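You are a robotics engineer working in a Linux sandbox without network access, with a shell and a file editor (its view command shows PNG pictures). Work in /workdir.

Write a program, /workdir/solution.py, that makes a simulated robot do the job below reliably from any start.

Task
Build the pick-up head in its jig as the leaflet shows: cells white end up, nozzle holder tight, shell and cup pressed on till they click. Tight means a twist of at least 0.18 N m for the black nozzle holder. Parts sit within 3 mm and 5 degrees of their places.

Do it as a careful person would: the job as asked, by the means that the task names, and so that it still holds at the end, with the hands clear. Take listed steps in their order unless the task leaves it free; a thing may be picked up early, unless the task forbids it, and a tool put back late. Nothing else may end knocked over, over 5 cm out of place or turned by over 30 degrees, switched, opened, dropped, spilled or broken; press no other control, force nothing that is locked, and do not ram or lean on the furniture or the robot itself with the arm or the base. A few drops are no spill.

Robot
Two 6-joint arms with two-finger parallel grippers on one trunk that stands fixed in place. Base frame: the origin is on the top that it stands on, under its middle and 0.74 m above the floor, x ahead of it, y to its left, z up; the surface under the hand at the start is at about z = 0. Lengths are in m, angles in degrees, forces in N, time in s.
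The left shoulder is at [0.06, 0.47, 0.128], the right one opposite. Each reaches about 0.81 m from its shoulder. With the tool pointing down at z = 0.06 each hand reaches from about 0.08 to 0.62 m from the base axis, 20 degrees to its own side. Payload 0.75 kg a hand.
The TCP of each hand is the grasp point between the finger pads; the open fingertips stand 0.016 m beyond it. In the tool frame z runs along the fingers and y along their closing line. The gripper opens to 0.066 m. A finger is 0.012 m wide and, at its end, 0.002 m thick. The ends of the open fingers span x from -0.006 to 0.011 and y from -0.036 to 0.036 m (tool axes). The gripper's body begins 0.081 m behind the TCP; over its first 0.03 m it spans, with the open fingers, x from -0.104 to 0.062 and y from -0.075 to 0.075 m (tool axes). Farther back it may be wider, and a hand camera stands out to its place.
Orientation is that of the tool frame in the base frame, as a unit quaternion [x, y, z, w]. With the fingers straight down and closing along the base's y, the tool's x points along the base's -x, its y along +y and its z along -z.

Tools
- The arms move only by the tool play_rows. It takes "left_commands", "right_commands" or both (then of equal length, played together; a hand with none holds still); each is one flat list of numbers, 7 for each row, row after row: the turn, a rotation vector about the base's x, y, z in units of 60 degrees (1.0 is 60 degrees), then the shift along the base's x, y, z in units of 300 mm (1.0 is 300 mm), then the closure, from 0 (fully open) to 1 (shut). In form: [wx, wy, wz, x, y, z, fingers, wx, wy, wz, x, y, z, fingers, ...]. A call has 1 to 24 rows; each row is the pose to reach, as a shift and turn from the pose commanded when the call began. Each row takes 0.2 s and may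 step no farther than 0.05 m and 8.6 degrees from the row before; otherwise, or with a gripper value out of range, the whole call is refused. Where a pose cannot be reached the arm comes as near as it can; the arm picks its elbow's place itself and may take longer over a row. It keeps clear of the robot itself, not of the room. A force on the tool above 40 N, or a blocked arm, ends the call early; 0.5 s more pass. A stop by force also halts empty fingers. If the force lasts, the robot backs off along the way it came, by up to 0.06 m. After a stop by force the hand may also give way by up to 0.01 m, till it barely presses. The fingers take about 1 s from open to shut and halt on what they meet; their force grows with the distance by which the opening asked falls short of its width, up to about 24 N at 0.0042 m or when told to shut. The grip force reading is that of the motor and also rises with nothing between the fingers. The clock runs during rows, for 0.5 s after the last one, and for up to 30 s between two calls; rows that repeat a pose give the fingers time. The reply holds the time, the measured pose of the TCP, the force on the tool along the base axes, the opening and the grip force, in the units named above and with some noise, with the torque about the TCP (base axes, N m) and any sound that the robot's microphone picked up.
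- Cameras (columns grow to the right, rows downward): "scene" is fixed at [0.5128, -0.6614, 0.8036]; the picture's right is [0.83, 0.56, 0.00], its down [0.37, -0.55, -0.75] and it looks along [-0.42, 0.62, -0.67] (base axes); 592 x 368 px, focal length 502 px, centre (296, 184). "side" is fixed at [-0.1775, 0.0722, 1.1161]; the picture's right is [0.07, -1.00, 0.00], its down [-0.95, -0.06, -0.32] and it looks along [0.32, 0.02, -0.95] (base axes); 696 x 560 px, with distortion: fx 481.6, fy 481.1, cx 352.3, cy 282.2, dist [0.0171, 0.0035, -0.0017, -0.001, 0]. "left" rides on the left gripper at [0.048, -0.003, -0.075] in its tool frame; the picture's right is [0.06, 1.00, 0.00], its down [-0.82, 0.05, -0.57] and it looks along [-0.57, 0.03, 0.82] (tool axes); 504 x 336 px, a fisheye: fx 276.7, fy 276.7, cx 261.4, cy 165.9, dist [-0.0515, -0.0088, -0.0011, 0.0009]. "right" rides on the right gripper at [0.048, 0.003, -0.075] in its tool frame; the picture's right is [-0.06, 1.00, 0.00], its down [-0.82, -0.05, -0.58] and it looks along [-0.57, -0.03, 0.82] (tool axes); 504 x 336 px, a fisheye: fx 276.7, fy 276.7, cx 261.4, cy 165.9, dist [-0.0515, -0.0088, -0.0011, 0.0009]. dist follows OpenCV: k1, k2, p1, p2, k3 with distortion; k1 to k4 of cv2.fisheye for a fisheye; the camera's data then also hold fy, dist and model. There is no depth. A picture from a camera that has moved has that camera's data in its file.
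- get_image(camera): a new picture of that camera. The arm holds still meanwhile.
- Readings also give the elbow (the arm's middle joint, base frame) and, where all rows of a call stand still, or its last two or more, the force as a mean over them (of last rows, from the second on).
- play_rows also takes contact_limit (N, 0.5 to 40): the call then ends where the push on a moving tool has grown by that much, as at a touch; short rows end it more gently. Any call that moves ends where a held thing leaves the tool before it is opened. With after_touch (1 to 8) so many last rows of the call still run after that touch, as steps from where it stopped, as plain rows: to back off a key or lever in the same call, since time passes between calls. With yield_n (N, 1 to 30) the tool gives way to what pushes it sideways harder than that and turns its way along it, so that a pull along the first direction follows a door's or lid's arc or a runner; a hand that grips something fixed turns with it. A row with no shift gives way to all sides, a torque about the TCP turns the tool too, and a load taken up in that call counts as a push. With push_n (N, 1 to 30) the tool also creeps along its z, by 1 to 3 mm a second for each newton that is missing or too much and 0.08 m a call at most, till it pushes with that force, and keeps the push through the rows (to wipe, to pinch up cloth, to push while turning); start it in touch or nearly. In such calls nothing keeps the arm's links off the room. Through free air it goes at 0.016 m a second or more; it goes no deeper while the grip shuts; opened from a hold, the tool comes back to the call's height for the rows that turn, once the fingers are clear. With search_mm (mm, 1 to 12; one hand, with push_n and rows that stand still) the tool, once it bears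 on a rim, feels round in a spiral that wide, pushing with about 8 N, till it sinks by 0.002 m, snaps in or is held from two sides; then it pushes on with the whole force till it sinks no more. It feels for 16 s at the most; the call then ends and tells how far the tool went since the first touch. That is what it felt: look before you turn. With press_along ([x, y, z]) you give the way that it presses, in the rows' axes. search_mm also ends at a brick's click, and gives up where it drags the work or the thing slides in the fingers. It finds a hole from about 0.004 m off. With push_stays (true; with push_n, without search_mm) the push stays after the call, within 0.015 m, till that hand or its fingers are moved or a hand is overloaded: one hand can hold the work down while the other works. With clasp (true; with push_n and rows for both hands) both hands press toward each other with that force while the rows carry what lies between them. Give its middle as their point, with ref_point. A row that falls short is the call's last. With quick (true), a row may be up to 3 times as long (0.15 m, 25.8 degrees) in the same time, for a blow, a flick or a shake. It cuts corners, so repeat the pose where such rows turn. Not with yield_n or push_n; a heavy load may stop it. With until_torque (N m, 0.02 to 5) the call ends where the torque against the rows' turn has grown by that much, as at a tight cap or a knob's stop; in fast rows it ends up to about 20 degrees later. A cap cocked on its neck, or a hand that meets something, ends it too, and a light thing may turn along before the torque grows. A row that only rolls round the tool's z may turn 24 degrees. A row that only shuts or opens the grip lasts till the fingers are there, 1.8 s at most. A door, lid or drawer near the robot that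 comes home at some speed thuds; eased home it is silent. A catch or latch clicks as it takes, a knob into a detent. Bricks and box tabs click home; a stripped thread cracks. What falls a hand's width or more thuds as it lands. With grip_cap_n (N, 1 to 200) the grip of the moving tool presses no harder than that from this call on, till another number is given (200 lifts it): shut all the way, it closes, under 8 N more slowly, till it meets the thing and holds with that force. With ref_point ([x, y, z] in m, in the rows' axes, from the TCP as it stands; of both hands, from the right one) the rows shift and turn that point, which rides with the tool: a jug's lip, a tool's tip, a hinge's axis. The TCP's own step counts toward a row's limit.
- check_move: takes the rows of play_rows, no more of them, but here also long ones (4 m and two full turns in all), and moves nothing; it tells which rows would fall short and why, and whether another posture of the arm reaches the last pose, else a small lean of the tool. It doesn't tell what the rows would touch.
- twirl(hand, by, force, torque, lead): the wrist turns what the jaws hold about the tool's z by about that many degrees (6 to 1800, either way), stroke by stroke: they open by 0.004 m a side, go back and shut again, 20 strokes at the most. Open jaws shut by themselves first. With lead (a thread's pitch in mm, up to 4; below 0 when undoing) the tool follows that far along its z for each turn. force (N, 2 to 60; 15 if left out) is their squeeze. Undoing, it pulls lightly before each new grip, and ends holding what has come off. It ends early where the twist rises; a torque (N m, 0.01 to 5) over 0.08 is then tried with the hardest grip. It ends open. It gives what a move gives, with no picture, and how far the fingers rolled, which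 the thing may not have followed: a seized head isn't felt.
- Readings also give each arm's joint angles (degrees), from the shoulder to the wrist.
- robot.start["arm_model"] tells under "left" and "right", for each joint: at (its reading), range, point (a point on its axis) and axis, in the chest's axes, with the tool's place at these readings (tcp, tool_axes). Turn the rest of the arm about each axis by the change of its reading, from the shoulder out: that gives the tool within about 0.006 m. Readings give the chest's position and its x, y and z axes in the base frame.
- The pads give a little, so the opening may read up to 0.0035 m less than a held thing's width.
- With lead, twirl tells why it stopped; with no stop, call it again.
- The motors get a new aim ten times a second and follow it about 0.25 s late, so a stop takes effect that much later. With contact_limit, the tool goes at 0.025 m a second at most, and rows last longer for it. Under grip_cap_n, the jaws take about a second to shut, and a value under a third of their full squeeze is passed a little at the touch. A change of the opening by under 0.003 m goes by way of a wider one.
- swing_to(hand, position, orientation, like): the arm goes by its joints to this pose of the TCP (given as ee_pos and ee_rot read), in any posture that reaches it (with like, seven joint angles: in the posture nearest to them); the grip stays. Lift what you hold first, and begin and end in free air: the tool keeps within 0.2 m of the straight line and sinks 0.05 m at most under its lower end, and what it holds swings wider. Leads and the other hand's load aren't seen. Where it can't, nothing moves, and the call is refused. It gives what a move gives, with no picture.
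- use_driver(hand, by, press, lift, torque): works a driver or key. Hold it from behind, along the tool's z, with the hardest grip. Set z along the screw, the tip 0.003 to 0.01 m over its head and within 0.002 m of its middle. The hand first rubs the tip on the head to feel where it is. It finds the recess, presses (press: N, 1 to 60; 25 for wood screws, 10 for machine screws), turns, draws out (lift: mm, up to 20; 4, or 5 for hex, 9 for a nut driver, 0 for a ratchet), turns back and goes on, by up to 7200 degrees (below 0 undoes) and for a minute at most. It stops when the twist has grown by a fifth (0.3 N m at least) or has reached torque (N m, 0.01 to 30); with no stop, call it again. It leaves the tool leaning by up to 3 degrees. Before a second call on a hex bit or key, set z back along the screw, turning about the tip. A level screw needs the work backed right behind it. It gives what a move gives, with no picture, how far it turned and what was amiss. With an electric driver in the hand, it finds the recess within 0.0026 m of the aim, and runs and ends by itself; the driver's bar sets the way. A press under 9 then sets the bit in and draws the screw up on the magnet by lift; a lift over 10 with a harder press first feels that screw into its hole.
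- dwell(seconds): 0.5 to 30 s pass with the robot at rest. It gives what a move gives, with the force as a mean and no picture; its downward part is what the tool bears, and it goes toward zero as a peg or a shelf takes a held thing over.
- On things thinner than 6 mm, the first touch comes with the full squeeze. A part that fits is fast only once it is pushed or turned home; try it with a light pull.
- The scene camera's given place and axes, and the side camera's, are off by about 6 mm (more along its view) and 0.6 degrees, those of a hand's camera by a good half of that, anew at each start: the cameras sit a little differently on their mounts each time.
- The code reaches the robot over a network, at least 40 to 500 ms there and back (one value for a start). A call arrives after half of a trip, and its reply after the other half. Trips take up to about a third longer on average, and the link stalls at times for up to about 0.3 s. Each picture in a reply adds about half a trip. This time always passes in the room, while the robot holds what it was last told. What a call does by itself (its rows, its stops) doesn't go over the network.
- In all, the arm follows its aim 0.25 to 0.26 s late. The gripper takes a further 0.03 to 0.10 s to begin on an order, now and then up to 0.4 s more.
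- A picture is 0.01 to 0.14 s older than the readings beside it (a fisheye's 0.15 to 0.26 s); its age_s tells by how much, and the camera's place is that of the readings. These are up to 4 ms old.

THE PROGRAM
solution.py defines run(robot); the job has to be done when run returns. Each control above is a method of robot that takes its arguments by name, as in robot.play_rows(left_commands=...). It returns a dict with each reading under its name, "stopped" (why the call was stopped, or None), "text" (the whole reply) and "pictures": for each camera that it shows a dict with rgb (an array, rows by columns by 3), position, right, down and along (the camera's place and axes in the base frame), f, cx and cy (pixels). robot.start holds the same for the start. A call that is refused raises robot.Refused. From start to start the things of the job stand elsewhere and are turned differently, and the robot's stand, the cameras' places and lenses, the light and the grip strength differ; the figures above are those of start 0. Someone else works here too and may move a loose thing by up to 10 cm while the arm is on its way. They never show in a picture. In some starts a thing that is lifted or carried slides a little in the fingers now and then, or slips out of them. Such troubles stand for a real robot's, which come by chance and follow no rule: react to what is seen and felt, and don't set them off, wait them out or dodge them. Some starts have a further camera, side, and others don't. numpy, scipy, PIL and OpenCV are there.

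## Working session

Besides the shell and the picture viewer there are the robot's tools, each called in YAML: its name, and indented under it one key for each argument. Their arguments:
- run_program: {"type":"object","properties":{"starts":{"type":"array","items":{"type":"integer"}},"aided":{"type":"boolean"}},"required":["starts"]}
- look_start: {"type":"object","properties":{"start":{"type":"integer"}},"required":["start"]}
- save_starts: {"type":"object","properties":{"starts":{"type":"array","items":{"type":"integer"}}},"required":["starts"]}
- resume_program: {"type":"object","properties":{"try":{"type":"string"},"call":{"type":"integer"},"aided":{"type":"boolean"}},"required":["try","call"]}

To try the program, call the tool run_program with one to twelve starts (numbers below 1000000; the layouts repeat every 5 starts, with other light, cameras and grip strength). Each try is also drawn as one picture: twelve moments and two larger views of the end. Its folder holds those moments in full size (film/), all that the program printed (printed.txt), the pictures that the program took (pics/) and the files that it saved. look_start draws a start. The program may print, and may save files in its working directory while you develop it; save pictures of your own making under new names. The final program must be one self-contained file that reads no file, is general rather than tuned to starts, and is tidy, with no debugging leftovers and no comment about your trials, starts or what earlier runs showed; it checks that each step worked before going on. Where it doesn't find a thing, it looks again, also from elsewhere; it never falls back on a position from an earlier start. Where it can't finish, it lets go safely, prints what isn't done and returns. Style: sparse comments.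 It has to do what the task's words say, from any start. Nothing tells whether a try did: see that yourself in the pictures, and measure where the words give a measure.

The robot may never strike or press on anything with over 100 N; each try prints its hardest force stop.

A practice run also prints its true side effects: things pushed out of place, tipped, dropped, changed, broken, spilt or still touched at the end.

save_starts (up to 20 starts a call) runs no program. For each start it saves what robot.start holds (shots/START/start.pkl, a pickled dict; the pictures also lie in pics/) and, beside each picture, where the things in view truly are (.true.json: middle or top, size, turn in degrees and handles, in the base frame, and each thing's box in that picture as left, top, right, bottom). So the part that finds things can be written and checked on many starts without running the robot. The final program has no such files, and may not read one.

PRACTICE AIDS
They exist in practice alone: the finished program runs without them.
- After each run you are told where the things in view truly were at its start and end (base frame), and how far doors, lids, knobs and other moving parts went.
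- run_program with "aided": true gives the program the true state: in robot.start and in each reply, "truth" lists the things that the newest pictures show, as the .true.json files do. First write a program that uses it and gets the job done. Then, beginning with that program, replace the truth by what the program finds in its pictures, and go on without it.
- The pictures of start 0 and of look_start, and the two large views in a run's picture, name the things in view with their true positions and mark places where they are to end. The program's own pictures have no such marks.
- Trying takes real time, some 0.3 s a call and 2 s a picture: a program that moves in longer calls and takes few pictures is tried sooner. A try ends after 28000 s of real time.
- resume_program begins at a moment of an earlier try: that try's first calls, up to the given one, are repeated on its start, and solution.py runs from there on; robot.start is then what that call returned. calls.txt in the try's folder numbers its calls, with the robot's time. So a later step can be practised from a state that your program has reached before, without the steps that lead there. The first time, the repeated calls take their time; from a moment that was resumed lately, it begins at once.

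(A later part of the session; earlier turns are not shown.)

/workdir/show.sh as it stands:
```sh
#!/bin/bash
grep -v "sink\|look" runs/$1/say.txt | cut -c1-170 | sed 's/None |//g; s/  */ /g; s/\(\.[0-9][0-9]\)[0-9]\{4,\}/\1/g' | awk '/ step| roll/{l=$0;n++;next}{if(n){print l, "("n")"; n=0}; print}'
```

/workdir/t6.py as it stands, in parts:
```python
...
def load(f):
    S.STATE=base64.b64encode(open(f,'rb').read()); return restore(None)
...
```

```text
truly, parts that move: white sample box left lid wing turns from 90 (shut) to 0 (open) degrees: 0 at the start, 0 to 0 on the way, 0 at the end; white sample box left back ear turns from 90 (shut) to 0 (open) degrees: 0 at the start, 0 to 0 on the way, 0 at the end; white sample box left side turns from 90 (shut) to 0 (open) degrees: 0 at the start, 0 to 0 on the way, 0 at the end; white sample box lid turns from 90 (shut) to 0 (open) degrees: -0 at the start, -0 to -0 on the way, -0 at the end; white sample box lid flap turns from 90 (shut) to 0 (open) degrees: 0 at the start, 0 to 0 on the way, 0 at the end; white sample box left front ear turns from 90 (shut) to 0 (open) degrees: -0 at the start, -0 to -0 on the way, -0 at the end; white sample box right lid wing turns from 90 (shut) to 0 (open) degrees: 0 at the start, 0 to 0 on the way, 0 at the end; white sample box back wall turns from 90 (shut) to 0 (open) degrees: -0 at the start, -0 to -0 on the way, -0 at the end
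Traceback (most recent call last):
  File "solution.py", line 1757, in run
    job.build()
    ~~~~~~~~~^^
  File "solution.py", line 1684, in build
    self.mount(self.to_do[0])
    ~~~~~~~~~~^^^^^^^^^^^^^^^
  File "solution.py", line 1668, in mount
    self.deliver(part)
    ~~~~~~~~~~~~^^^^^^
  File "solution.py", line 1457, in deliver
    self.insert(arm, part, turn)
    ~~~~~~~~~~~^^^^^^^^^^^^^^^^^
  File "solution.py", line 1415, in insert
    self.carry(arm, part, mouth)
    ~~~~~~~~~~^^^^^^^^^^^^^^^^^^
  File "solution.py", line 1366, in carry
    self.travel(arm, raised(goal() @ inv(part.place), 0.01), stay_up=True)
    ~~~~~~~~~~~^^^^^^^^^^^^^^^^^^^^^^^^^^^^^^^^^^^^^^^^^^^^^^^^^^^^^^^^^^^
  File "solution.py", line 1094, in travel
    across = self.route(arm, end)
  File "solution.py", line 1075, in route
    keys = [arm.q] + [np.r_[q[:5], arm.q[5]] for q in stops[:1]] + [np.r_[q[:5], end[5]] for q in stops] + [end]
                            ~^^^^
TypeError: 'NoneType' object is not subscriptable

start 6: the program ran to its end; ended at 1171 s after 789 calls; force stops 0; side effects: none; picture: runs/041_start6/film.png
truly, at the start (base frame, m): purple cell middle [0.064, 0.304, 0.029], turned 87.0 degrees; purple cell middle [0.061, 0.259, 0.029], turned 87.0 degrees; small air pump middle [0.058, 0.214, 0.03], turned 87.0 degrees; yellow filter middle [0.056, 0.169, 0.016], turned 87.0 degrees; green seal ring middle [0.131, -0.076, 0.015], turned 74.0 degrees; white shell middle [0.243, 0.225, 0.035], turned -88.0 degrees; black nozzle holder middle [0.039, -0.076, 0.026], turned 95.0 degrees; red suction cup middle [0.109, -0.152, 0.009], turned 117.0 degrees; leaflet middle [0.389, -0.58, 0.133], turned -90.0 degrees; white sample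 box right lid wing middle [0.151, -0.549, 0.002], turned to 0.0 degrees (shut 90.0, open 0.0); white sample box right back ear middle [0.162, -0.65, 0.002], turned to 0.0 degrees (shut 90.0, open 0.0); white sample box lid middle [0.05, -0.552, 0.002], turned to -0.0 degrees (shut 90.0, open 0.0); white sample box back wall middle [0.05, -0.649, 0.002], turned to -0.0 degrees (shut 90.0, open 0.0)
truly, at the end (base frame, m): purple cell middle [0.1, 0.03, 0.039], turned 101.0 degrees; purple cell middle [0.1, 0.049, 0.039], turned 89.0 degrees; small air pump middle [0.081, 0.039, 0.04], turned 147.0 degrees; yellow filter middle [0.09, 0.04, 0.088], turned 90.0 degrees; green seal ring middle [0.09, 0.04, 0.079], turned 70.0 degrees; white shell middle [0.09, 0.04, 0.055], turned -90.0 degrees; black nozzle holder middle [0.09, 0.04, 0.107], turned 89.0 degrees; red suction cup middle [0.09, 0.04, 0.134], turned 127.0 degrees; leaflet middle [0.389, -0.58, 0.133], turned -90.0 degrees; white sample box right lid wing middle [0.151, -0.549, 0.002], turned to 0.0 degrees (shut 90.0, open 0.0); parts block middle [0.06, 0.237, 0.007], turned -93.0 degrees; leaflet middle [0.313, -0.055, 0.133], turned -100.0 degrees; white sample box lid middle [0.05, -0.552, 0.002], turned to -0.0 degrees (shut 90.0, open 0.0); white sample box right back ear middle [0.162, -0.65, 0.002], turned to 0.0 degrees (shut 90.0, open 0.0); seal rest middle [0.124, -0.076, 0.008], turned -107.0 degrees; white sample box back wall middle [0.05, -0.649, 0.002], turned to -0.0 degrees (shut 90.0, open 0.0)
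truly, parts that move: white sample box right lid wing turns from 90 (shut) to 0 (open) degrees: 0 at the start, 0 to 0 on the way, 0 at the end; white sample box right back ear turns from 90 (shut) to 0 (open) degrees: 0 at the start, 0 to 0 on the way, 0 at the end; white sample box lid turns from 90 (shut) to 0 (open) degrees: -0 at the start, -0 to -0 on the way, -0 at the end; white sample box back wall turns from 90 (shut) to 0 (open) degrees: -0 at the start, -0 to -0 on the way, -0 at the end; white sample box right side turns from 90 (shut) to 0 (open) degrees: -0 at the start, -0 to -0 on the way, -0 at the end
done

start 7: the program crashed; ended at 408 s after 272 calls; force stops 0; side effects: none; picture: runs/041_start7/film.png
truly, at the start (base frame, m): purple cell middle [0.003, 0.338, 0.029], turned 93.0 degrees; purple cell middle [0.005, 0.293, 0.029], turned 93.0 degrees; small air pump middle [0.007, 0.248, 0.03], turned 93.0 degrees; yellow filter middle [0.009, 0.203, 0.016], turned 93.0 degrees; green seal ring middle [0.033, -0.097, 0.015], turned 63.0 degrees; white shell middle [0.104, 0.336, 0.035], turned -98.0 degrees; black nozzle holder middle [0.173, 0.001, 0.026], turned 103.0 degrees; red suction cup middle [0.131, -0.231, 0.009], turned 115.0 degrees; leaflet middle [0.439, -0.53, 0.133], turned -90.0 degrees; white sample box right lid wing middle [0.201, -0.499, 0.002], turned to 0.0 degrees (shut 90.0, open 0.0); white sample box right back ear middle [0.212, -0.6, 0.002], turned to 0.0 degrees (shut 90.0, open 0.0); white sample box right side middle [0.212, -0.702, 0.002], turned to -0.0 degrees (shut 90.0, open 0.0); white sample box lid middle [0.1, -0.502, 0.002], turned to -0.0 degrees (shut 90.0, open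 0.0); white sample box lid flap middle [0.1, -0.41, 0.002], turned to 0.0 degrees (shut 90.0, open 0.0); leaflet middle [0.369, 0.106, 0.133], turned -92.0 degrees; white sample box back wall middle [0.1, -0.599, 0.002], turned to -0.0 degrees (shut 90.0, open 0.0)
truly, at the end (base frame, m): purple cell middle [0.15, 0.081, 0.039], turned 149.0 degrees; purple cell middle [0.15, 0.1, 0.039], turned 132.0 degrees; small air pump middle [0.131, 0.09, 0.04], turned -79.0 degrees; yellow filter middle [0.14, 0.09, 0.088], turned 114.0 degrees; green seal ring middle [0.033, -0.097, 0.015], turned 63.0 degrees; white shell middle [0.14, 0.09, 0.055], turned -90.0 degrees; black nozzle holder middle [0.173, 0.001, 0.026], turned 103.0 degrees; red suction cup middle [0.131, -0.231, 0.009], turned 115.0 degrees; grey end plate middle [0.14, 0.09, 0.018], turned -90.0 degrees; parts block middle [0.006, 0.27, 0.007], turned -87.0 degrees; leaflet middle [0.369, 0.106, 0.133], turned -92.0 degrees; seal rest middle [0.033, -0.097, 0.008], turned -117.0 degrees; leaflet middle [0.439, -0.53, 0.133], turned -90.0 degrees; white sample box right lid wing middle [0.201, -0.499, 0.002], turned to 0.0 degrees (shut 90.0, open 0.0); white sample box lid flap middle [0.1, -0.41, 0.002], turned to 0.0 degrees (shut 90.0, open 0.0); white sample box lid middle [0.1, -0.502, 0.002], turned to -0.0 degrees (shut 90.0, open 0.0)
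truly, parts that move: white sample box right lid wing turns from 90 (shut) to 0 (open) degrees: 0 at the start, 0 to 0 on the way, 0 at the end; white sample box right back ear turns from 90 (shut) to 0 (open) degrees: 0 at the start, 0 to 0 on the way, 0 at the end; white sample box right side turns from 90 (shut) to 0 (open) degrees: -0 at the start, -0 to -0 on the way, -0 at the end; white sample box lid turns from 90 (shut) to 0 (open) degrees: -0 at the start, -0 to -0 on the way, -0 at the end; white sample box lid flap turns from 90 (shut) to 0 (open) degrees: 0 at the start, 0 to 0 on the way, 0 at the end; white sample box back wall turns from 90 (shut) to 0 (open) degrees: -0 at the start, -0 to -0 on the way, -0 at the end
Traceback (most recent call last):
  File "solution.py", line 1757, in run
    job.build()
    ~~~~~~~~~^^
  File "solution.py", line 1684, in build
    self.mount(self.to_do[0])
    ~~~~~~~~~~^^^^^^^^^^^^^^^
  File "solution.py", line 1668, in mount
    self.deliver(part)
    ~~~~~~~~~~~~^^^^^^
  File "solution.py", line 1451, in deliver
    arm = self.fetch(part)
  File "solution.py", line 1318, in fetch
    self.travel(arm, raised(part.pose @ hold, grip.lift + 0.01), stay_up=True)
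    ~~~~~~~~~~~^^^^^^^^^^^^^^^^^^^^^^^^^^^^^^^^^^^^^^^^^^^^^^^^^^^^^^^^^^^^^^^
  File "solution.py", line 1094, in travel
    across = self.route(arm, end)
  File "solution.py", line 1075, in route
    keys = [arm.q] + [np.r_[q[:5], arm.q[5]] for q in stops[:1]] + [np.r_[q[:5], end[5]] for q in stops] + [end]
                            ~^^^^
TypeError: 'NoneType' object is not subscriptable

start 8: the program ran to its end; ended at 1369 s after 897 calls; force stops 0; side effects: none; picture: runs/041_start8/film.png
truly, at the start (base frame, m): purple cell middle [0.009, 0.309, 0.029], turned 102.0 degrees; purple cell middle [0.018, 0.265, 0.029], turned 102.0 degrees; small air pump middle [0.027, 0.221, 0.03], turned 102.0 degrees; yellow filter middle [0.036, 0.177, 0.016], turned 102.0 degrees; green seal ring middle [0.027, -0.118, 0.015], turned 68.0 degrees; white shell middle [0.248, 0.142, 0.035], turned -74.0 degrees; black nozzle holder middle [0.144, -0.174, 0.026], turned 117.0 degrees; red suction cup middle [0.189, -0.29, 0.009], turned 115.0 degrees; leaflet middle [0.389, -0.58, 0.133], turned -90.0 degrees; leaflet middle [0.392, 0.15, 0.133], turned -89.0 degrees; white sample box right lid wing middle [0.151, -0.549, 0.002], turned to 0.0 degrees (shut 90.0, open 0.0); white sample box right back ear middle [0.162, -0.65, 0.002], turned to 0.0 degrees (shut 90.0, open 0.0); white sample box lid middle [0.05, -0.552, 0.002], turned to -0.0 degrees (shut 90.0, open 0.0); parts block middle [0.023, 0.243, 0.007], turned -78.0 degrees; white sample box back wall middle [0.05, -0.649, 0.002], turned to -0.0 degrees (shut 90.0, open 0.0)
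truly, at the end (base frame, m): purple cell middle [0.099, 0.03, 0.039], turned -34.0 degrees; purple cell middle [0.1, 0.049, 0.039], turned 141.0 degrees; small air pump middle [0.08, 0.04, 0.04], turned 169.0 degrees; yellow filter middle [0.09, 0.04, 0.088], turned 120.0 degrees; green seal ring middle [0.09, 0.04, 0.079], turned 74.0 degrees; white shell middle [0.09, 0.04, 0.055], turned -90.0 degrees; black nozzle holder middle [0.09, 0.04, 0.107], turned 127.0 degrees; red suction cup middle [0.09, 0.04, 0.134], turned 155.0 degrees; leaflet middle [0.389, -0.58, 0.133], turned -90.0 degrees; leaflet middle [0.392, 0.15, 0.133], turned -89.0 degrees; white sample box right lid wing middle [0.151, -0.549, 0.002], turned to 0.0 degrees (shut 90.0, open 0.0); parts block middle [0.023, 0.239, 0.007], turned -78.0 degrees; white sample box lid middle [0.05, -0.552, 0.002], turned to -0.0 degrees (shut 90.0, open 0.0); white sample box right back ear middle [0.162, -0.65, 0.002], turned to 0.0 degrees (shut 90.0, open 0.0)
truly, parts that move: white sample box right lid wing turns from 90 (shut) to 0 (open) degrees: 0 at the start, 0 to 0 on the way, 0 at the end; white sample box right back ear turns from 90 (shut) to 0 (open) degrees: 0 at the start, 0 to 0 on the way, 0 at the end; white sample box lid turns from 90 (shut) to 0 (open) degrees: -0 at the start, -0 to -0 on the way, -0 at the end; white sample box back wall turns from 90 (shut) to 0 (open) degrees: -0 at the start, -0 to -0 on the way, -0 at the end; white sample box right side turns from 90 (shut) to 0 (open) degrees: -0 at the start, -0 to -0 on the way, -0 at the end; white sample box left lid wing turns from 90 (shut) to 0 (open) degrees: 0 at the start, 0 to 0 on the way, 0 at the end
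done

start 9: the program crashed; ended at 1749 s after 1342 calls; force stops 0; side effects: ph seal is still touched; picture: runs/041_start9/film.png
truly, at the start (base frame, m): purple cell middle [0.104, -0.301, 0.029], turned -119.0 degrees; purple cell middle [0.126, -0.261, 0.029], turned -119.0 degrees; small air pump middle [0.148, -0.222, 0.03], turned -119.0 degrees; yellow filter middle [0.17, -0.183, 0.016], turned -119.0 degrees; green seal ring middle [0.055, 0.095, 0.015], turned -58.0 degrees; white shell middle [0.018, -0.308, 0.035], turned 97.0 degrees; black nozzle holder middle [0.098, -0.034, 0.026], turned -129.0 degrees; red suction cup middle [-0.036, 0.131, 0.009], turned -98.0 degrees; parts block middle [0.137, -0.242, 0.007], turned 61.0 degrees; white sample box left lid wing middle [0.151, 0.449, 0.002], turned to 0.0 degrees (shut 90.0, open 0.0); white sample box left back ear middle [0.162, 0.55, 0.002], turned to 0.0 degrees (shut 90.0, open 0.0); white sample box left side middle [0.162, 0.652, 0.002], turned to 0.0 degrees (shut 90.0, open 0.0); white sample box lid middle [0.05, 0.452, 0.002], turned to -0.0 degrees (shut 90.0, open 0.0); white sample box back wall middle [0.05, 0.549, 0.002], turned to -0.0 degrees (shut 90.0, open 0.0); white sample box lid flap middle [0.05, 0.36, 0.002], turned to 0.0 degrees (shut 90.0, open 0.0); white sample box left front ear middle [0.162, 0.754, 0.002], turned to -0.0 degrees (shut 90.0, open 0.0)
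truly, at the end (base frame, m): purple cell middle [0.001, -0.131, 0.039], turned -123.0 degrees; purple cell middle [0.001, -0.15, 0.039], turned -79.0 degrees; small air pump middle [0.02, -0.14, 0.04], turned 21.0 degrees; yellow filter middle [0.01, -0.14, 0.088], turned -110.0 degrees; green seal ring middle [0.047, 0.095, 0.04], turned -52.0 degrees; white shell middle [0.01, -0.14, 0.055], turned 90.0 degrees; black nozzle holder middle [0.098, -0.034, 0.026], turned -129.0 degrees; red suction cup middle [-0.036, 0.131, 0.009], turned -98.0 degrees; seal rest middle [0.049, 0.096, 0.008], turned 124.0 degrees; grey end plate middle [0.01, -0.14, 0.018], turned 90.0 degrees; white sample box lid flap middle [0.05, 0.36, 0.002], turned to 0.0 degrees (shut 90.0, open 0.0); parts block middle [0.137, -0.242, 0.007], turned 61.0 degrees; white sample box lid middle [0.05, 0.452, 0.002], turned to -0.0 degrees (shut 90.0, open 0.0); white sample box right lid wing middle [-0.051, 0.449, 0.002], turned to 0.0 degrees (shut 90.0, open 0.0); white sample box left lid wing middle [0.151, 0.449, 0.002], turned to 0.0 degrees (shut 90.0, open 0.0); leaflet middle [-0.297, -0.16, 0.133], turned 97.0 degrees
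truly, parts that move: white sample box left lid wing turns from 90 (shut) to 0 (open) degrees: 0 at the start, 0 to 0 on the way, 0 at the end; white sample box left back ear turns from 90 (shut) to 0 (open) degrees: 0 at the start, 0 to 0 on the way, 0 at the end; white sample box left side turns from 90 (shut) to 0 (open) degrees: 0 at the start, 0 to 0 on the way, 0 at the end; white sample box lid turns from 90 (shut) to 0 (open) degrees: -0 at the start, -0 to -0 on the way, -0 at the end; white sample box back wall turns from 90 (shut) to 0 (open) degrees: -0 at the start, -0 to -0 on the way, -0 at the end; white sample box lid flap turns from 90 (shut) to 0 (open) degrees: 0 at the start, 0 to 0 on the way, 0 at the end; white sample box left front ear turns from 90 (shut) to 0 (open) degrees: -0 at the start, -0 to -0 on the way, -0 at the end; white sample box right lid wing turns from 90 (shut) to 0 (open) degrees: 0 at the start, 0 to 0 on the way, 0 at the end
Fitting the shell: the shell does not go in.
Fitting the shell: the shell does not go in.
Fitting the shell: the shell does not go in.
Traceback (most recent call last):
  File "solution.py", line 1757, in run
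    job.build()
    ~~~~~~~~~^^
  File "solution.py", line 1684, in build
    self.mount(self.to_do[0])
    ~~~~~~~~~~^^^^^^^^^^^^^^^
  File "solution.py", line 1668, in mount
    self.deliver(part)
    ~~~~~~~~~~~~^^^^^^
  File "solution.py", line 1457, in deliver
    self.insert(arm, part, turn)
    ~~~~~~~~~~~^^^^^^^^^^^^^^^^^
  File "solution.py", line 1415, in insert
    self.carry(arm, part, mouth)
    ~~~~~~~~~~^^^^^^^^^^^^^^^^^^
  File "solution.py", line 1366, in carry
    self.travel(arm, raised(goal() @ inv(part.place), 0.01), stay_up=True)
    ~~~~~~~~~~~^^^^^^^^^^^^^^^^^^^^^^^^^^^^^^^^^^^^^^^^^^^^^^^^^^^^^^^^^^^
  File "solution.py", line 1094, in travel
    across = self.route(arm, end)
  File "solution.py", line 1075, in route
    keys = [arm.q] + [np.r_[q[:5], arm.q[5]] for q in stops[:1]] + [np.r_[q[:5], end[5]] for q in stops] + [end]
                            ~^^^^
TypeError: 'NoneType' object is not subscriptable

start 10: the program ran to its end; ended at 5 s after 5 calls; force stops 0; side effects: none; picture: runs/041_start10/film.png
truly, at the start (base frame, m): purple cell middle [0.015, 0.256, 0.029], turned 103.0 degrees; purple cell middle [0.026, 0.212, 0.029], turned 103.0 degrees; small air pump middle [0.036, 0.168, 0.03], turned 103.0 degrees; yellow filter middle [0.046, 0.124, 0.016], turned 103.0 degrees; green seal ring middle [0.171, -0.023, 0.015], turned 82.0 degrees; white shell middle [0.164, 0.212, 0.035], turned -95.0 degrees; black nozzle holder middle [0.117, -0.131, 0.026], turned 128.0 degrees; red suction cup middle [0.211, -0.146, 0.009], turned 115.0 degrees; leaflet middle [0.425, -0.045, 0.133], turned -83.0 degrees; seal rest middle [0.171, -0.023, 0.008], turned -98.0 degrees; grey end plate middle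 [0.14, 0.09, 0.018], turned -90.0 degrees; parts block middle [0.031, 0.19, 0.007], turned -77.0 degrees
truly, at the end (base frame, m): purple cell middle [0.015, 0.256, 0.029], turned 103.0 degrees; purple cell middle [0.026, 0.212, 0.029], turned 103.0 degrees; small air pump middle [0.036, 0.168, 0.03], turned 103.0 degrees; yellow filter middle [0.046, 0.124, 0.016], turned 103.0 degrees; green seal ring middle [0.171, -0.023, 0.015], turned 82.0 degrees; white shell middle [0.164, 0.212, 0.035], turned -95.0 degrees; black nozzle holder middle [0.117, -0.131, 0.026], turned 128.0 degrees; red suction cup middle [0.211, -0.146, 0.009], turned 115.0 degrees; leaflet middle [0.425, -0.045, 0.133], turned -83.0 degrees; seal rest middle [0.171, -0.023, 0.008], turned -98.0 degrees; grey end plate middle [0.14, 0.09, 0.018], turned -90.0 degrees; parts block middle [0.031, 0.19, 0.007], turned -77.0 degrees
TROUBLE the right arm cannot reach [0.29 0.01 0.28]

start 11: the program ran to its end; ended at 1493 s after 972 calls; force stops 0; side effects: none; picture: runs/041_start11/film.png
truly, at the start (base frame, m): purple cell middle [0.064, 0.304, 0.029], turned 87.0 degrees; purple cell middle [0.061, 0.259, 0.029], turned 87.0 degrees; small air pump middle [0.058, 0.214, 0.03], turned 87.0 degrees; yellow filter middle [0.056, 0.169, 0.016], turned 87.0 degrees; green seal ring middle [0.131, -0.076, 0.015], turned 74.0 degrees; white shell middle [0.243, 0.225, 0.035], turned -88.0 degrees; black nozzle holder middle [0.039, -0.076, 0.026], turned 95.0 degrees; red suction cup middle [0.109, -0.152, 0.009], turned 117.0 degrees; leaflet middle [0.389, -0.58, 0.133], turned -90.0 degrees; white sample box right lid wing middle [0.151, -0.549,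 0.002], turned to 0.0 degrees (shut 90.0, open 0.0); parts block middle [0.06, 0.236, 0.007], turned -93.0 degrees; white sample box right back ear middle [0.162, -0.65, 0.002], turned to 0.0 degrees (shut 90.0, open 0.0); white sample box lid middle [0.05, -0.552, 0.002], turned to -0.0 degrees (shut 90.0, open 0.0); white sample box back wall middle [0.05, -0.649, 0.002], turned to -0.0 degrees (shut 90.0, open 0.0)
truly, at the end (base frame, m): purple cell middle [0.1, 0.03, 0.039], turned 100.0 degrees; purple cell middle [0.1, 0.049, 0.039], turned 88.0 degrees; small air pump middle [0.08, 0.04, 0.04], turned 146.0 degrees; yellow filter middle [0.09, 0.04, 0.088], turned 97.0 degrees; green seal ring middle [0.09, 0.04, 0.079], turned 71.0 degrees; white shell middle [0.09, 0.04, 0.055], turned -91.0 degrees; black nozzle holder middle [0.09, 0.04, 0.107], turned 54.0 degrees; red suction cup middle [0.09, 0.04, 0.134], turned 124.0 degrees; leaflet middle [0.389, -0.58, 0.133], turned -90.0 degrees; white sample box right lid wing middle [0.151, -0.549, 0.002], turned to 0.0 degrees (shut 90.0, open 0.0); parts block middle [0.06, 0.234, 0.007], turned -93.0 degrees; leaflet middle [0.313, -0.055, 0.133], turned -100.0 degrees; white sample box lid middle [0.05, -0.552, 0.002], turned to -0.0 degrees (shut 90.0, open 0.0); white sample box right back ear middle [0.162, -0.65, 0.002], turned to 0.0 degrees (shut 90.0, open 0.0); seal rest middle [0.126, -0.076, 0.008], turned -105.0 degrees; white sample box back wall middle [0.05, -0.649, 0.002], turned to -0.0 degrees (shut 90.0, open 0.0)
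truly, parts that move: white sample box right lid wing turns from 90 (shut) to 0 (open) degrees: 0 at the start, 0 to 0 on the way, 0 at the end; white sample box right back ear turns from 90 (shut) to 0 (open) degrees: 0 at the start, 0 to 0 on the way, 0 at the end; white sample box lid turns from 90 (shut) to 0 (open) degrees: -0 at the start, -0 to -0 on the way, -0 at the end; white sample box back wall turns from 90 (shut) to 0 (open) degrees: -0 at the start, -0 to -0 on the way, -0 at the end; white sample box right side turns from 90 (shut) to 0 (open) degrees: -0 at the start, -0 to -0 on the way, -0 at the end; white sample box left lid wing turns from 90 (shut) to 0 (open) degrees: 0 at the start, 0 to 0 on the way, 0 at the end
done

start 12: the program ran to its end; ended at 6 s after 6 calls; force stops 0; side effects: none; picture: runs/041_start12/film.png
truly, at the start (base frame, m): purple cell middle [0.003, 0.338, 0.029], turned 93.0 degrees; purple cell middle [0.005, 0.293, 0.029], turned 93.0 degrees; small air pump middle [0.007, 0.248, 0.03], turned 93.0 degrees; yellow filter middle [0.009, 0.203, 0.016], turned 93.0 degrees; green seal ring middle [0.033, -0.097, 0.015], turned 63.0 degrees; white shell middle [0.104, 0.336, 0.035], turned -98.0 degrees; black nozzle holder middle [0.173, 0.001, 0.026], turned 103.0 degrees; red suction cup middle [0.131, -0.231, 0.009], turned 115.0 degrees; leaflet middle [0.369, 0.106, 0.133], turned -92.0 degrees; grey end plate middle [0.14, 0.09, 0.018], turned -90.0 degrees; seal rest middle [0.033, -0.097, 0.008], turned -117.0 degrees; parts block middle [0.006, 0.271, 0.007], turned -87.0 degrees
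truly, at the end (base frame, m): purple cell middle [0.003, 0.338, 0.029], turned 93.0 degrees; purple cell middle [0.005, 0.293, 0.029], turned 93.0 degrees; small air pump middle [0.007, 0.248, 0.03], turned 93.0 degrees; yellow filter middle [0.009, 0.203, 0.016], turned 93.0 degrees; green seal ring middle [0.033, -0.097, 0.015], turned 63.0 degrees; white shell middle [0.104, 0.336, 0.035], turned -98.0 degrees; black nozzle holder middle [0.173, 0.001, 0.026], turned 103.0 degrees; red suction cup middle [0.131, -0.231, 0.009], turned 115.0 degrees; leaflet middle [0.369, 0.106, 0.133], turned -92.0 degrees; grey end plate middle [0.14, 0.09, 0.018], turned -90.0 degrees; seal rest middle [0.033, -0.097, 0.008], turned -117.0 degrees; parts block middle [0.006, 0.271, 0.007], turned -87.0 degrees
TROUBLE the right arm cannot reach [0.29 0.01 0.28]

start 13: the program ran to its end; ended at 1176 s after 786 calls; force stops 0; side effects: none; picture: runs/041_start13/film.png
truly, at the start (base frame, m): purple cell middle [0.009, 0.309, 0.029], turned 102.0 degrees; purple cell middle [0.018, 0.265, 0.029], turned 102.0 degrees; small air pump middle [0.027, 0.221, 0.03], turned 102.0 degrees; yellow filter middle [0.036, 0.177, 0.016], turned 102.0 degrees; green seal ring middle [0.027, -0.118, 0.015], turned 68.0 degrees; white shell middle [0.248, 0.142, 0.035], turned -74.0 degrees; black nozzle holder middle [0.144, -0.174, 0.026], turned 117.0 degrees; red suction cup middle [0.189, -0.29, 0.009], turned 115.0 degrees; leaflet middle [0.389, -0.58, 0.133], turned -90.0 degrees; leaflet middle [0.392, 0.15, 0.133], turned -89.0 degrees; white sample box right lid wing middle [0.151, -0.549, 0.002], turned to 0.0 degrees (shut 90.0, open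 0.0); white sample box right back ear middle [0.162, -0.65, 0.002], turned to 0.0 degrees (shut 90.0, open 0.0); white sample box lid middle [0.05, -0.552, 0.002], turned to -0.0 degrees (shut 90.0, open 0.0); parts block middle [0.023, 0.243, 0.007], turned -78.0 degrees; white sample box back wall middle [0.05, -0.649, 0.002], turned to -0.0 degrees (shut 90.0, open 0.0)
truly, at the end (base frame, m): purple cell middle [0.099, 0.03, 0.039], turned -32.0 degrees; purple cell middle [0.099, 0.049, 0.039], turned 140.0 degrees; small air pump middle [0.08, 0.039, 0.04], turned -123.0 degrees; yellow filter middle [0.09, 0.04, 0.088], turned 118.0 degrees; green seal ring middle [0.089, 0.039, 0.079], turned 59.0 degrees; white shell middle [0.09, 0.04, 0.055], turned -90.0 degrees; black nozzle holder middle [0.09, 0.04, 0.107], turned 113.0 degrees; red suction cup middle [0.09, 0.04, 0.134], turned 145.0 degrees; leaflet middle [0.389, -0.58, 0.133], turned -90.0 degrees; leaflet middle [0.392, 0.15, 0.133], turned -89.0 degrees; white sample box right lid wing middle [0.151, -0.549, 0.002], turned to 0.0 degrees (shut 90.0, open 0.0); white sample box lid middle [0.05, -0.552, 0.002], turned to -0.0 degrees (shut 90.0, open 0.0); parts block middle [0.023, 0.24, 0.007], turned -78.0 degrees; white sample box right back ear middle [0.162, -0.65, 0.002], turned to 0.0 degrees (shut 90.0, open 0.0); white sample box back wall middle [0.05, -0.649, 0.002], turned to -0.0 degrees (shut 90.0, open 0.0)
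truly, parts that move: white sample box right lid wing turns from 90 (shut) to 0 (open) degrees: 0 at the start, 0 to 0 on the way, 0 at the end; white sample box right back ear turns from 90 (shut) to 0 (open) degrees: 0 at the start, 0 to 0 on the way, 0 at the end; white sample box lid turns from 90 (shut) to 0 (open) degrees: -0 at the start, -0 to -0 on the way, -0 at the end; white sample box back wall turns from 90 (shut) to 0 (open) degrees: -0 at the start, -0 to -0 on the way, -0 at the end; white sample box left lid wing turns from 90 (shut) to 0 (open) degrees: 0 at the start, 0 to 0 on the way, 0 at the end
done

start 14: the program crashed; ended at 505 s after 337 calls; force stops 0; side effects: ph seal is still touched; picture: runs/041_start14/film.png
truly, at the start (base frame, m): purple cell middle [0.104, -0.301, 0.029], turned -119.0 degrees; purple cell middle [0.126, -0.261, 0.029], turned -119.0 degrees; small air pump middle [0.148, -0.222, 0.03], turned -119.0 degrees; yellow filter middle [0.17, -0.183, 0.016], turned -119.0 degrees; green seal ring middle [0.055, 0.095, 0.015], turned -58.0 degrees; white shell middle [0.018, -0.308, 0.035], turned 97.0 degrees; black nozzle holder middle [0.098, -0.034, 0.026], turned -129.0 degrees; red suction cup middle [-0.036, 0.131, 0.009], turned -98.0 degrees; white sample box left lid wing middle [0.152, 0.449, 0.002], turned to 0.0 degrees (shut 90.0, open 0.0); white sample box left back ear middle [0.162, 0.55, 0.002], turned to 0.0 degrees (shut 90.0, open 0.0); white sample box left side middle [0.162, 0.652, 0.002], turned to 0.0 degrees (shut 90.0, open 0.0); white sample box lid middle [0.05, 0.452, 0.002], turned to -0.0 degrees (shut 90.0, open 0.0); white sample box back wall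 middle [0.05, 0.549, 0.002], turned to -0.0 degrees (shut 90.0, open 0.0); white sample box lid flap middle [0.05, 0.36, 0.002], turned to 0.0 degrees (shut 90.0, open 0.0); parts block middle [0.137, -0.242, 0.007], turned 61.0 degrees; white sample box left front ear middle [0.162, 0.754, 0.002], turned to -0.0 degrees (shut 90.0, open 0.0)
truly, at the end (base frame, m): purple cell middle [0.0, -0.13, 0.039], turned -123.0 degrees; purple cell middle [0.0, -0.149, 0.039], turned -67.0 degrees; small air pump middle [0.019, -0.139, 0.04], turned 22.0 degrees; yellow filter middle [0.01, -0.14, 0.088], turned -99.0 degrees; green seal ring middle [0.048, 0.107, 0.036], turned -42.0 degrees; white shell middle [0.01, -0.14, 0.055], turned 90.0 degrees; black nozzle holder middle [0.098, -0.034, 0.026], turned -129.0 degrees; red suction cup middle [-0.036, 0.131, 0.009], turned -98.0 degrees; seal rest middle [0.048, 0.106, 0.008], turned 129.0 degrees; white sample box lid flap middle [0.05, 0.36, 0.002], turned to 0.0 degrees (shut 90.0, open 0.0); grey end plate middle [0.01, -0.14, 0.018], turned 90.0 degrees; white sample box lid middle [0.05, 0.452, 0.002], turned to -0.0 degrees (shut 90.0, open 0.0); parts block middle [0.137, -0.241, 0.007], turned 61.0 degrees; white sample box right lid wing middle [-0.051, 0.449, 0.002], turned to 0.0 degrees (shut 90.0, open 0.0); white sample box left lid wing middle [0.152, 0.449, 0.002], turned to 0.0 degrees (shut 90.0, open 0.0); leaflet middle [-0.297, -0.16, 0.133], turned 97.0 degrees
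truly, parts that move: white sample box left lid wing turns from 90 (shut) to 0 (open) degrees: 0 at the start, 0 to 0 on the way, 0 at the end; white sample box left back ear turns from 90 (shut) to 0 (open) degrees: 0 at the start, 0 to 0 on the way, 0 at the end; white sample box left side turns from 90 (shut) to 0 (open) degrees: 0 at the start, 0 to 0 on the way, 0 at the end; white sample box lid turns from 90 (shut) to 0 (open) degrees: -0 at the start, -0 to -0 on the way, -0 at the end; white sample box back wall turns from 90 (shut) to 0 (open) degrees: -0 at the start, -0 to -0 on the way, -0 at the end; white sample box lid flap turns from 90 (shut) to 0 (open) degrees: 0 at the start, 0 to 0 on the way, 0 at the end; white sample box left front ear turns from 90 (shut) to 0 (open) degrees: -0 at the start, -0 to -0 on the way, -0 at the end; white sample box right lid wing turns from 90 (shut) to 0 (open) degrees: 0 at the start, 0 to 0 on the way, 0 at the end
Fitting the seal ring: the left arm was stopped (stopped in row 5 (left hand): the held thing left the tool; the commanded pose is now the measured one).
Traceback (most recent call last):
  File "solution.py", line 1757, in run
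    job.build()
    ~~~~~~~~~^^
  File "solution.py", line 1684, in build
    self.mount(self.to_do[0])
    ~~~~~~~~~~^^^^^^^^^^^^^^^
  File "solution.py", line 1668, in mount
    self.deliver(part)
    ~~~~~~~~~~~~^^^^^^
  File "solution.py", line 1457, in deliver
    self.insert(arm, part, turn)
    ~~~~~~~~~~~^^^^^^^^^^^^^^^^^
  File "solution.py", line 1415, in insert
    self.carry(arm, part, mouth)
    ~~~~~~~~~~^^^^^^^^^^^^^^^^^^
  File "solution.py", line 1366, in carry
    self.travel(arm, raised(goal() @ inv(part.place), 0.01), stay_up=True)
    ~~~~~~~~~~~^^^^^^^^^^^^^^^^^^^^^^^^^^^^^^^^^^^^^^^^^^^^^^^^^^^^^^^^^^^
  File "solution.py", line 1094, in travel
    across = self.route(arm, end)
  File "solution.py", line 1075, in route
    keys = [arm.q] + [np.r_[q[:5], arm.q[5]] for q in stops[:1]] + [np.r_[q[:5], end[5]] for q in stops] + [end]
                            ~^^^^
TypeError: 'NoneType' object is not subscriptable
```

```bash
cd /workdir; python3 - <<'E'
import pickle,numpy as np
for s in range(20):
    d=pickle.load(open(f'shots/{s}/start.pkl','rb'))
    print(s,d['left_ee_pos'],np.round(d['left_ee_rot'],2),d['right_ee_pos'],np.round(d['right_ee_rot'],2),d['left_opening'],d['right_opening'],d['left_joint angles'][:4],list(d['pictures']))
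E
./show.sh 041_start9 | grep -v route | sed -n '/checkpoint 3/,/checkpoint 4/p' | cut -c1-150 | head -50
```

```text
0 [0.3119, 0.3808, 0.2586] [ 0.    1.    0.   -0.01] [0.3958, -0.4705, 0.2035] [-0.    1.   -0.   -0.01] 0.066 0.066 [19.5, -16.7, 0.0, 101.8] ['scene', 'right', 'left', 'side']
1 [0.3332, 0.4006, 0.3237] [ 0.    1.    0.   -0.01] [0.3009, -0.4697, 0.3252] [-0.  1.  0. -0.] 0.066 0.066 [14.3, -11.5, 0.0, 84.2] ['scene', 'right', 'left', 'side']
2 [0.3064, 0.4678, 0.3179] [ 0.    1.    0.   -0.01] [0.3953, -0.4701, 0.2031] [-0.    1.   -0.   -0.01] 0.066 0.066 [0.5, -18.4, 0.0, 91.7] ['scene', 'right', 'left', 'side']
3 [0.3179, 0.3924, 0.3217] [ 0.  1.  0. -0.] [0.3008, -0.47, 0.3248] [-0.    1.   -0.   -0.01] 0.0659 0.0659 [16.8, -14.1, 0.0, 87.1] ['scene', 'right', 'left', 'side']
4 [0.3959, 0.4705, 0.2378] [ 0.    1.    0.   -0.01] [0.3292, -0.3702, 0.2441] [ 0.    1.   -0.   -0.01] 0.0659 0.0659 [-0.1, -3.9, 0.0, 92.8] ['scene', 'right', 'left', 'side']
5 [0.3147, 0.4836, 0.246] [-0.    1.   -0.   -0.01] [0.3957, -0.4706, 0.2035] [-0.    1.   -0.   -0.01] 0.0661 0.0661 [-3.1, -19.1, 0.0, 106.3] ['scene', 'right', 'left', 'side']
6 [0.3655, 0.4038, 0.3124] [ 0.    1.    0.   -0.01] [0.3007, -0.4697, 0.3252] [-0.  1.  0. -0.] 0.066 0.066 [12.4, -6.4, 0.0, 81.0] ['scene', 'right', 'left', 'side']
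7 [0.3426, 0.4195, 0.298] [ 0.    1.    0.   -0.01] [0.3951, -0.4701, 0.2034] [-0.    1.   -0.   -0.01] 0.0661 0.0661 [10.1, -11.9, 0.0, 89.6] ['scene', 'right', 'left', 'side']
8 [0.2492, 0.3368, 0.3518] [ 0.  1.  0. -0.] [0.3007, -0.47, 0.325] [-0.    1.   -0.   -0.01] 0.0661 0.0661 [35.2, -19.0, 0.0, 85.3] ['scene', 'right', 'left', 'side']
9 [0.3959, 0.4705, 0.2441] [ 0.    1.    0.   -0.01] [0.279, -0.4072, 0.2501] [-0.  1. -0. -0.] 0.066 0.066 [-0.1, -3.9, 0.0, 91.5] ['scene', 'right', 'left', 'side']
10 [0.2965, 0.3477, 0.3159] [ 0.    1.    0.   -0.01] [0.2894, 0.0064, 0.2181] [-0.    1.   -0.01 -0.  ] 0.066 0.066 [27.4, -14.9, 0.0, 89.0] ['scene', 'right', 'left', 'side']
11 [0.2894, 0.3869, 0.2818] [-0.  1.  0. -0.] [0.3008, -0.4699, 0.325] [-0.    1.    0.   -0.01] 0.066 0.066 [20.0, -20.5, 0.0, 100.6] ['scene', 'right', 'left', 'side']
12 [0.3761, 0.4214, 0.2527] [ 0.    1.    0.   -0.01] [0.2883, 0.0074, 0.2176] [-0.    1.   -0.01 -0.  ] 0.066 0.066 [8.7, -6.8, 0.0, 93.1] ['scene', 'right', 'left', 'side']
13 [0.2885, 0.3037, 0.3517] [ 0.  1.  0. -0.] [0.3006, -0.4701, 0.3246] [-0.    1.   -0.   -0.01] 0.0659 0.0659 [36.1, -9.5, 0.0, 76.5] ['scene', 'right', 'left', 'side']
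14 [0.3955, 0.4706, 0.2035] [ 0.    1.   -0.   -0.01] [0.3239, -0.4481, 0.319] [ 0.    1.    0.   -0.01] 0.066 0.066 [-0.1, -3.8, 0.0, 99.3] ['scene', 'right', 'left', 'side']
15 [0.3078, 0.4497, 0.2655] [ 0.    1.    0.   -0.01] [0.3956, -0.4705, 0.2033] [-0.    1.   -0.   -0.01] 0.066 0.066 [4.6, -20.0, 0.0, 103.4] ['scene', 'right', 'left', 'side']
16 [0.3256, 0.4668, 0.3199] [-0.    1.    0.   -0.01] [0.3008, -0.4696, 0.3252] [-0.    1.    0.   -0.01] 0.0661 0.0661 [0.9, -14.8, 0.0, 88.1] ['scene', 'right', 'left', 'side']
17 [0.349, 0.4665, 0.2914] [ 0.    1.    0.   -0.01] [0.3952, -0.4701, 0.2031] [-0.    1.   -0.   -0.01] 0.0659 0.0659 [0.7, -11.8, 0.0, 90.7] ['scene', 'right', 'left', 'side']
18 [0.315, 0.484, 0.2465] [ 0.    1.    0.   -0.01] [0.3006, -0.4701, 0.3248] [-0.    1.   -0.   -0.01] 0.0661 0.0661 [-3.1, -19.1, 0.0, 106.1] ['scene', 'right', 'left', 'side']
19 [0.3963, 0.4706, 0.2598] [ 0.    1.    0.   -0.01] [0.2701, -0.3913, 0.2659] [ 0.  1. -0. -0.] 0.0659 0.0659 [-0.1, -3.7, 0.0, 88.2] ['scene', 'right', 'left', 'side']
== checkpoint 3 call 162 t None
pick shell right 0.76 lean 11.99 yaw 96.15
 held 0.0449 32.4 [12.39 -0. 44.44] [-12.03 0. ]
insert shell 0.0
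 step [-0.08 0.27 0.31] [-0.6 0.7 5.3]  (85)
TROUBLE the shell does not go in call 432
set down shell 2.13 [150. -90. 0.]
 step [0.16 0.35 0.32] [ 1.4 -1.4 5.3]  (5)
pick shell right 0.27 lean 0.0 yaw 178.56
 held 0.0449 32.9 [ 2.67 -0. 46.32] [-0.05 0. ]
insert shell 0.06
 step [-0.32 1.62 -0.08] [0.5 0.5 5.4]  (59)
TROUBLE the shell does not go in call 699
set down shell 2.21 [150. -90. 0.]
 step [-1.06 0.24 0.6 ] [ 0.7 -0.1 5.4]  (4)
pick shell right 0.17 lean 0.0 yaw 179.62
 held 0.0449 33.2 [ 1.85 0. 45.62] [-0.05 -0. ]
insert shell 0.06
 step [-0.21 0.21 -1.17] [ 1.3 -3. 6.6]  (96)
TROUBLE the shell does not go in call 1004
set down shell 2.40 [150. -90. 0.]
 step [-0.14 -0.59 0.56] [-0.5 -1.2 6.8]  (4)
pick shell right 0.17 lean 0.0 yaw 179.32
 held 0.0449 32.9 [ 2.53 -0. 45.89] [-0.14 0. ]
insert shell 0.06
 step [ 0.18 -0.14 -6.97] [-0.6 -0.5 4.4]  (87)
 press [-2.1 0.4 44.82] [-0.8 0.4 6.5] heard: snap
 merits [0.79 0.72 0.69 0.75]
 result [-0.22 0. 0.61 -0.06 -0.36 0.16] [([0.01, -0.14, 0.055], 0)]
== checkpoint 4 call 1271 t None
```

```bash
cd /workdir; grep -n "step\|sink\|look\|insert" runs/041_start9/say.txt | sed 's/None |.*//; s/  */ /g' | awk '/insert shell/{n++} n==1' | cut -c1-175 | head -48; echo; for s in 4 14; do sed -n '/insert shell/,/press/p' runs/041_start$s/say.txt | grep step | sed 's/None |.*//; s/  */ /g' | tr '\n' ';'; echo; done
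```

```text
179:insert shell 0.0
181: look42 c182 [ 0.15 0.19 -0.19 0.46 -0.32 -0.01] shel:0.72 rack:0.97 jig:0.94 end :0.70 seal:0.88 pump:0.79 cell:0.86 filt:0.85 cup:0.00 held [12.3 -0.07 44.19] [-11.98 0.
182: look43 c184 [ 0.3 -0.09 0. 0. -0.08 0.05] shel:0.73 jig:0.89 rack:0.95 end :0.56 seal:0.60 cell:0.88 filt:0.86 cup:0.00 held [12.3 -0.03 44.19] [-12. 0.04]
183: look44 c186 [ 0.03 -0.03 -0.07 -0.01 0.01 0.01] shel:0.78 jig:0.95 rack:0.95 end :0.45 seal:0.39 cup:0.00 held [12.31 -0.01 44.16] [-11.98 0.04]
184: sink [-0.04 -0.54 8.63 -0.09 0.32 -0.24] [0.4 1. 1.5]
185: sink [ 0.55 -1.03 2.08 -0.26 -0.02 -0.01] [1.3 0.6 2.2]
186: sink [-0.16 -0.63 0.1 -0.43 -0.03 0.16] [0.3 0.3 1.8]
187: look45 c189 [-0.11 -0.03 -0.05 0.01 0.05 -0.04] shel:0.77 jig:0.88 rack:0.91 end :0.44 seal:0.43 cup:0.00 held [12.32 -0.01 44.14] [-11.97 0.05]
188: sink [-0.27 -0.69 8.06 -0.4 0.01 0.15] [0.3 0.3 1.8]
189: sink [ 0.3 0.66 3.9 0.33 -0.24 0.05] [0.1 0.7 1. ]
190: sink [-0.11 0.76 1.4 0.33 -0.24 0.06] [0.3 1.1 2.4]
191: sink [-1.28 0.02 0.06 0.27 0.19 0.04] [-0.7 1. 2.8]
192: sink [-0.99 -0.5 -0.9 -0.08 0.2 0.05] [ 0.5 -0.9 0.1]
193: sink [-0.46 -0.99 -1.36 -0.23 0.03 0.11] [-0.2 -1.1 1.7]
194: sink [ 0.62 -0.9 -1.85 -0.32 -0.04 0.1 ] [ 0.4 -1.1 0.4]
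195: sink [ 1.2 0.32 -2.09 0.08 -0.13 0.09] [-0.1 0.4 1.3]
196: sink [ 1.32 0.32 -2.17 0. -0.2 -0.08] [-1.3 0.4 1.8]
197: sink [-0.02 -0.1 -3.6 0.01 0.15 -0.2 ] [ 0.5 -1.7 0.4]
198: step [-0.15 -0.09 0.4 ] [ 0.5 -1.7 0.4] 
199: step [-0.16 -0.33 0.02] [ 0.3 -1.2 1.3] 
200: step [-0.16 -0.43 -0.28] [ 0.8 -0.2 2. ] 
201: step [-0.18 -0.38 -1.05] [ 0. -3.2 5.5] 
202: sink [-0.42 0.13 6.03 -0.07 -0.02 0.2 ] [-1.3 0.7 -4.1]
203: sink [-0.47 1.22 6.47 0.26 0.14 0.31] [ 0.9 0.8 -1.3]
204: sink [ 0.64 3.47 6.72 0.99 -0.07 -0.37] [0.9 1.2 1.3]
205: sink [ 0.81 1.46 3.83 0.82 -0.1 0.13] [0.1 2.5 1. ]
206: sink [-0.2 1.04 3.03 0.59 0.18 -0.16] [0.5 0.3 1.6]
207: sink [-0.11 0.62 1.47 0.33 0.07 0.24] [0.2 0.3 0.5]
208: sink [-0.21 0.01 0.1 0.01 0.08 0.24] [ 0.7 -0.3 1.3]
209: look46 c209 [ 0.03 0.17 -0.07 0.02 0.05 -0.02] shel:0.76 jig:0.83 rack:0.95 end :0.72 seal:0.41 cup:0.00 held [12.33 -0.01 44.09] [-11.95 0.06]
210: sink [-0.26 0.46 8.04 0.06 0.1 0.36] [ 0.7 -0.3 1.3]
211: sink [-0.27 -0.14 4.65 -0.02 0.02 0.36] [0.2 0.7 1.8]
212: sink [ 0.37 -0. 0.71 -0.17 -0.25 -0.32] [-0.3 0.3 1.9]
213: step [ 0.55 -0.14 4.72] [-0.3 0.3 1.9] 
214: step [-0.03 -0.09 3.8 ] [0.4 0.8 2.2] 
215: step [ 0.13 -0.63 1.22] [0. 2.1 2.4] 
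216: step [-0.17 0.07 0.52] [-0.3 -0.9 2.3] 
217: step [ 0.01 0.2 -0.81] [-0.8 1.4 4.7] 
218: step [ 0.01 0.2 -1.01] [-0.3 -0.9 5.5] 
219: sink [ 0.27 1.01 5.67 0.24 -0.22 -0.2 ] [ 0.1 0.7 -4.2]
220: sink [-0.21 1.16 5.93 0.15 0.21 -0.14] [ 0. 2. -0.8]
221: sink [-0.85 3.08 6.03 0.82 0.36 -0.12] [-1.1 2.5 1.5]
222: sink [0.36 2.28 5.06 0.72 0.1 0.1 ] [0.2 1.7 0.3]
223: sink [-0.47 0.06 2.77 0.49 0.37 -0.02] [-0.8 0.7 1.1]
224: sink [ 0.56 -0.13 0.54 0.15 0.04 0.02] [ 0. -1.4 -0.8]
225: look47 c223 [ 0.13 0.04 0.09 -0.02 -0.05 -0.03] shel:0.74 jig:0.85 rack:0.98 end :0.79 seal:0.44 cup:0.00 held [12.37 0. 44.04] [-11.92 0.05]
226: sink [ 0.66 0.02 8.66 0.16 -0.02 0. ] [ 0. -1.4 -0.8]
227: sink [ 0.62 0.41 5.06 0.16 -0.01 0.02] [-0.3 0.6 1.9]

 step [0.79 0.17 4.26] [0.4 1.6 1.2] ; step [0.68 0.8 3.93] [-0.6 0.9 2.2] ; step [ 0.37 -0.19 2.03] [-0.1 1.6 2.4] ; step [0.24 0.31 0.53] [-0.6 0.8 2.9] ; step [-0.25 -0.37 -0.87] [-0.1 0.8 2.2] ; step [-0.26 -0.47 -1.27] [-0.6 0.6 1.1] ; step [-0.28 -0.48 -3.07] [0.2 1.1 2.8] ; step [-0.29 -0.29 -4.58] [-0.1 0.1 1.7] ; step [-0.12 -0.19 -6.08] [1.3 0.9 2.9] ;
 step [0.68 0.47 4.25] [-0.1 -0.4 1.2] ; step [-0.1 0.29 3.85] [0.1 0.1 1.6] ; step [-0.4 0.44 2.52] [-0.6 0.5 1.9] ; step [-0.13 -0.21 0.65] [0.1 0.7 3.1] ; step [-0.14 -0.21 0.14] [-0.2 0.5 2.5] ; step [-0.07 0.17 -1.47] [0.5 1.5 1.3] ; step [-0.37 0.38 -2.47] [-0.1 0.5 2.9] ; step [-0.38 0.08 -3.67] [0.3 0.8 2.4] ; step [-0.2 0.27 -5.37] [-0.3 0.3 4.5] ;
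```

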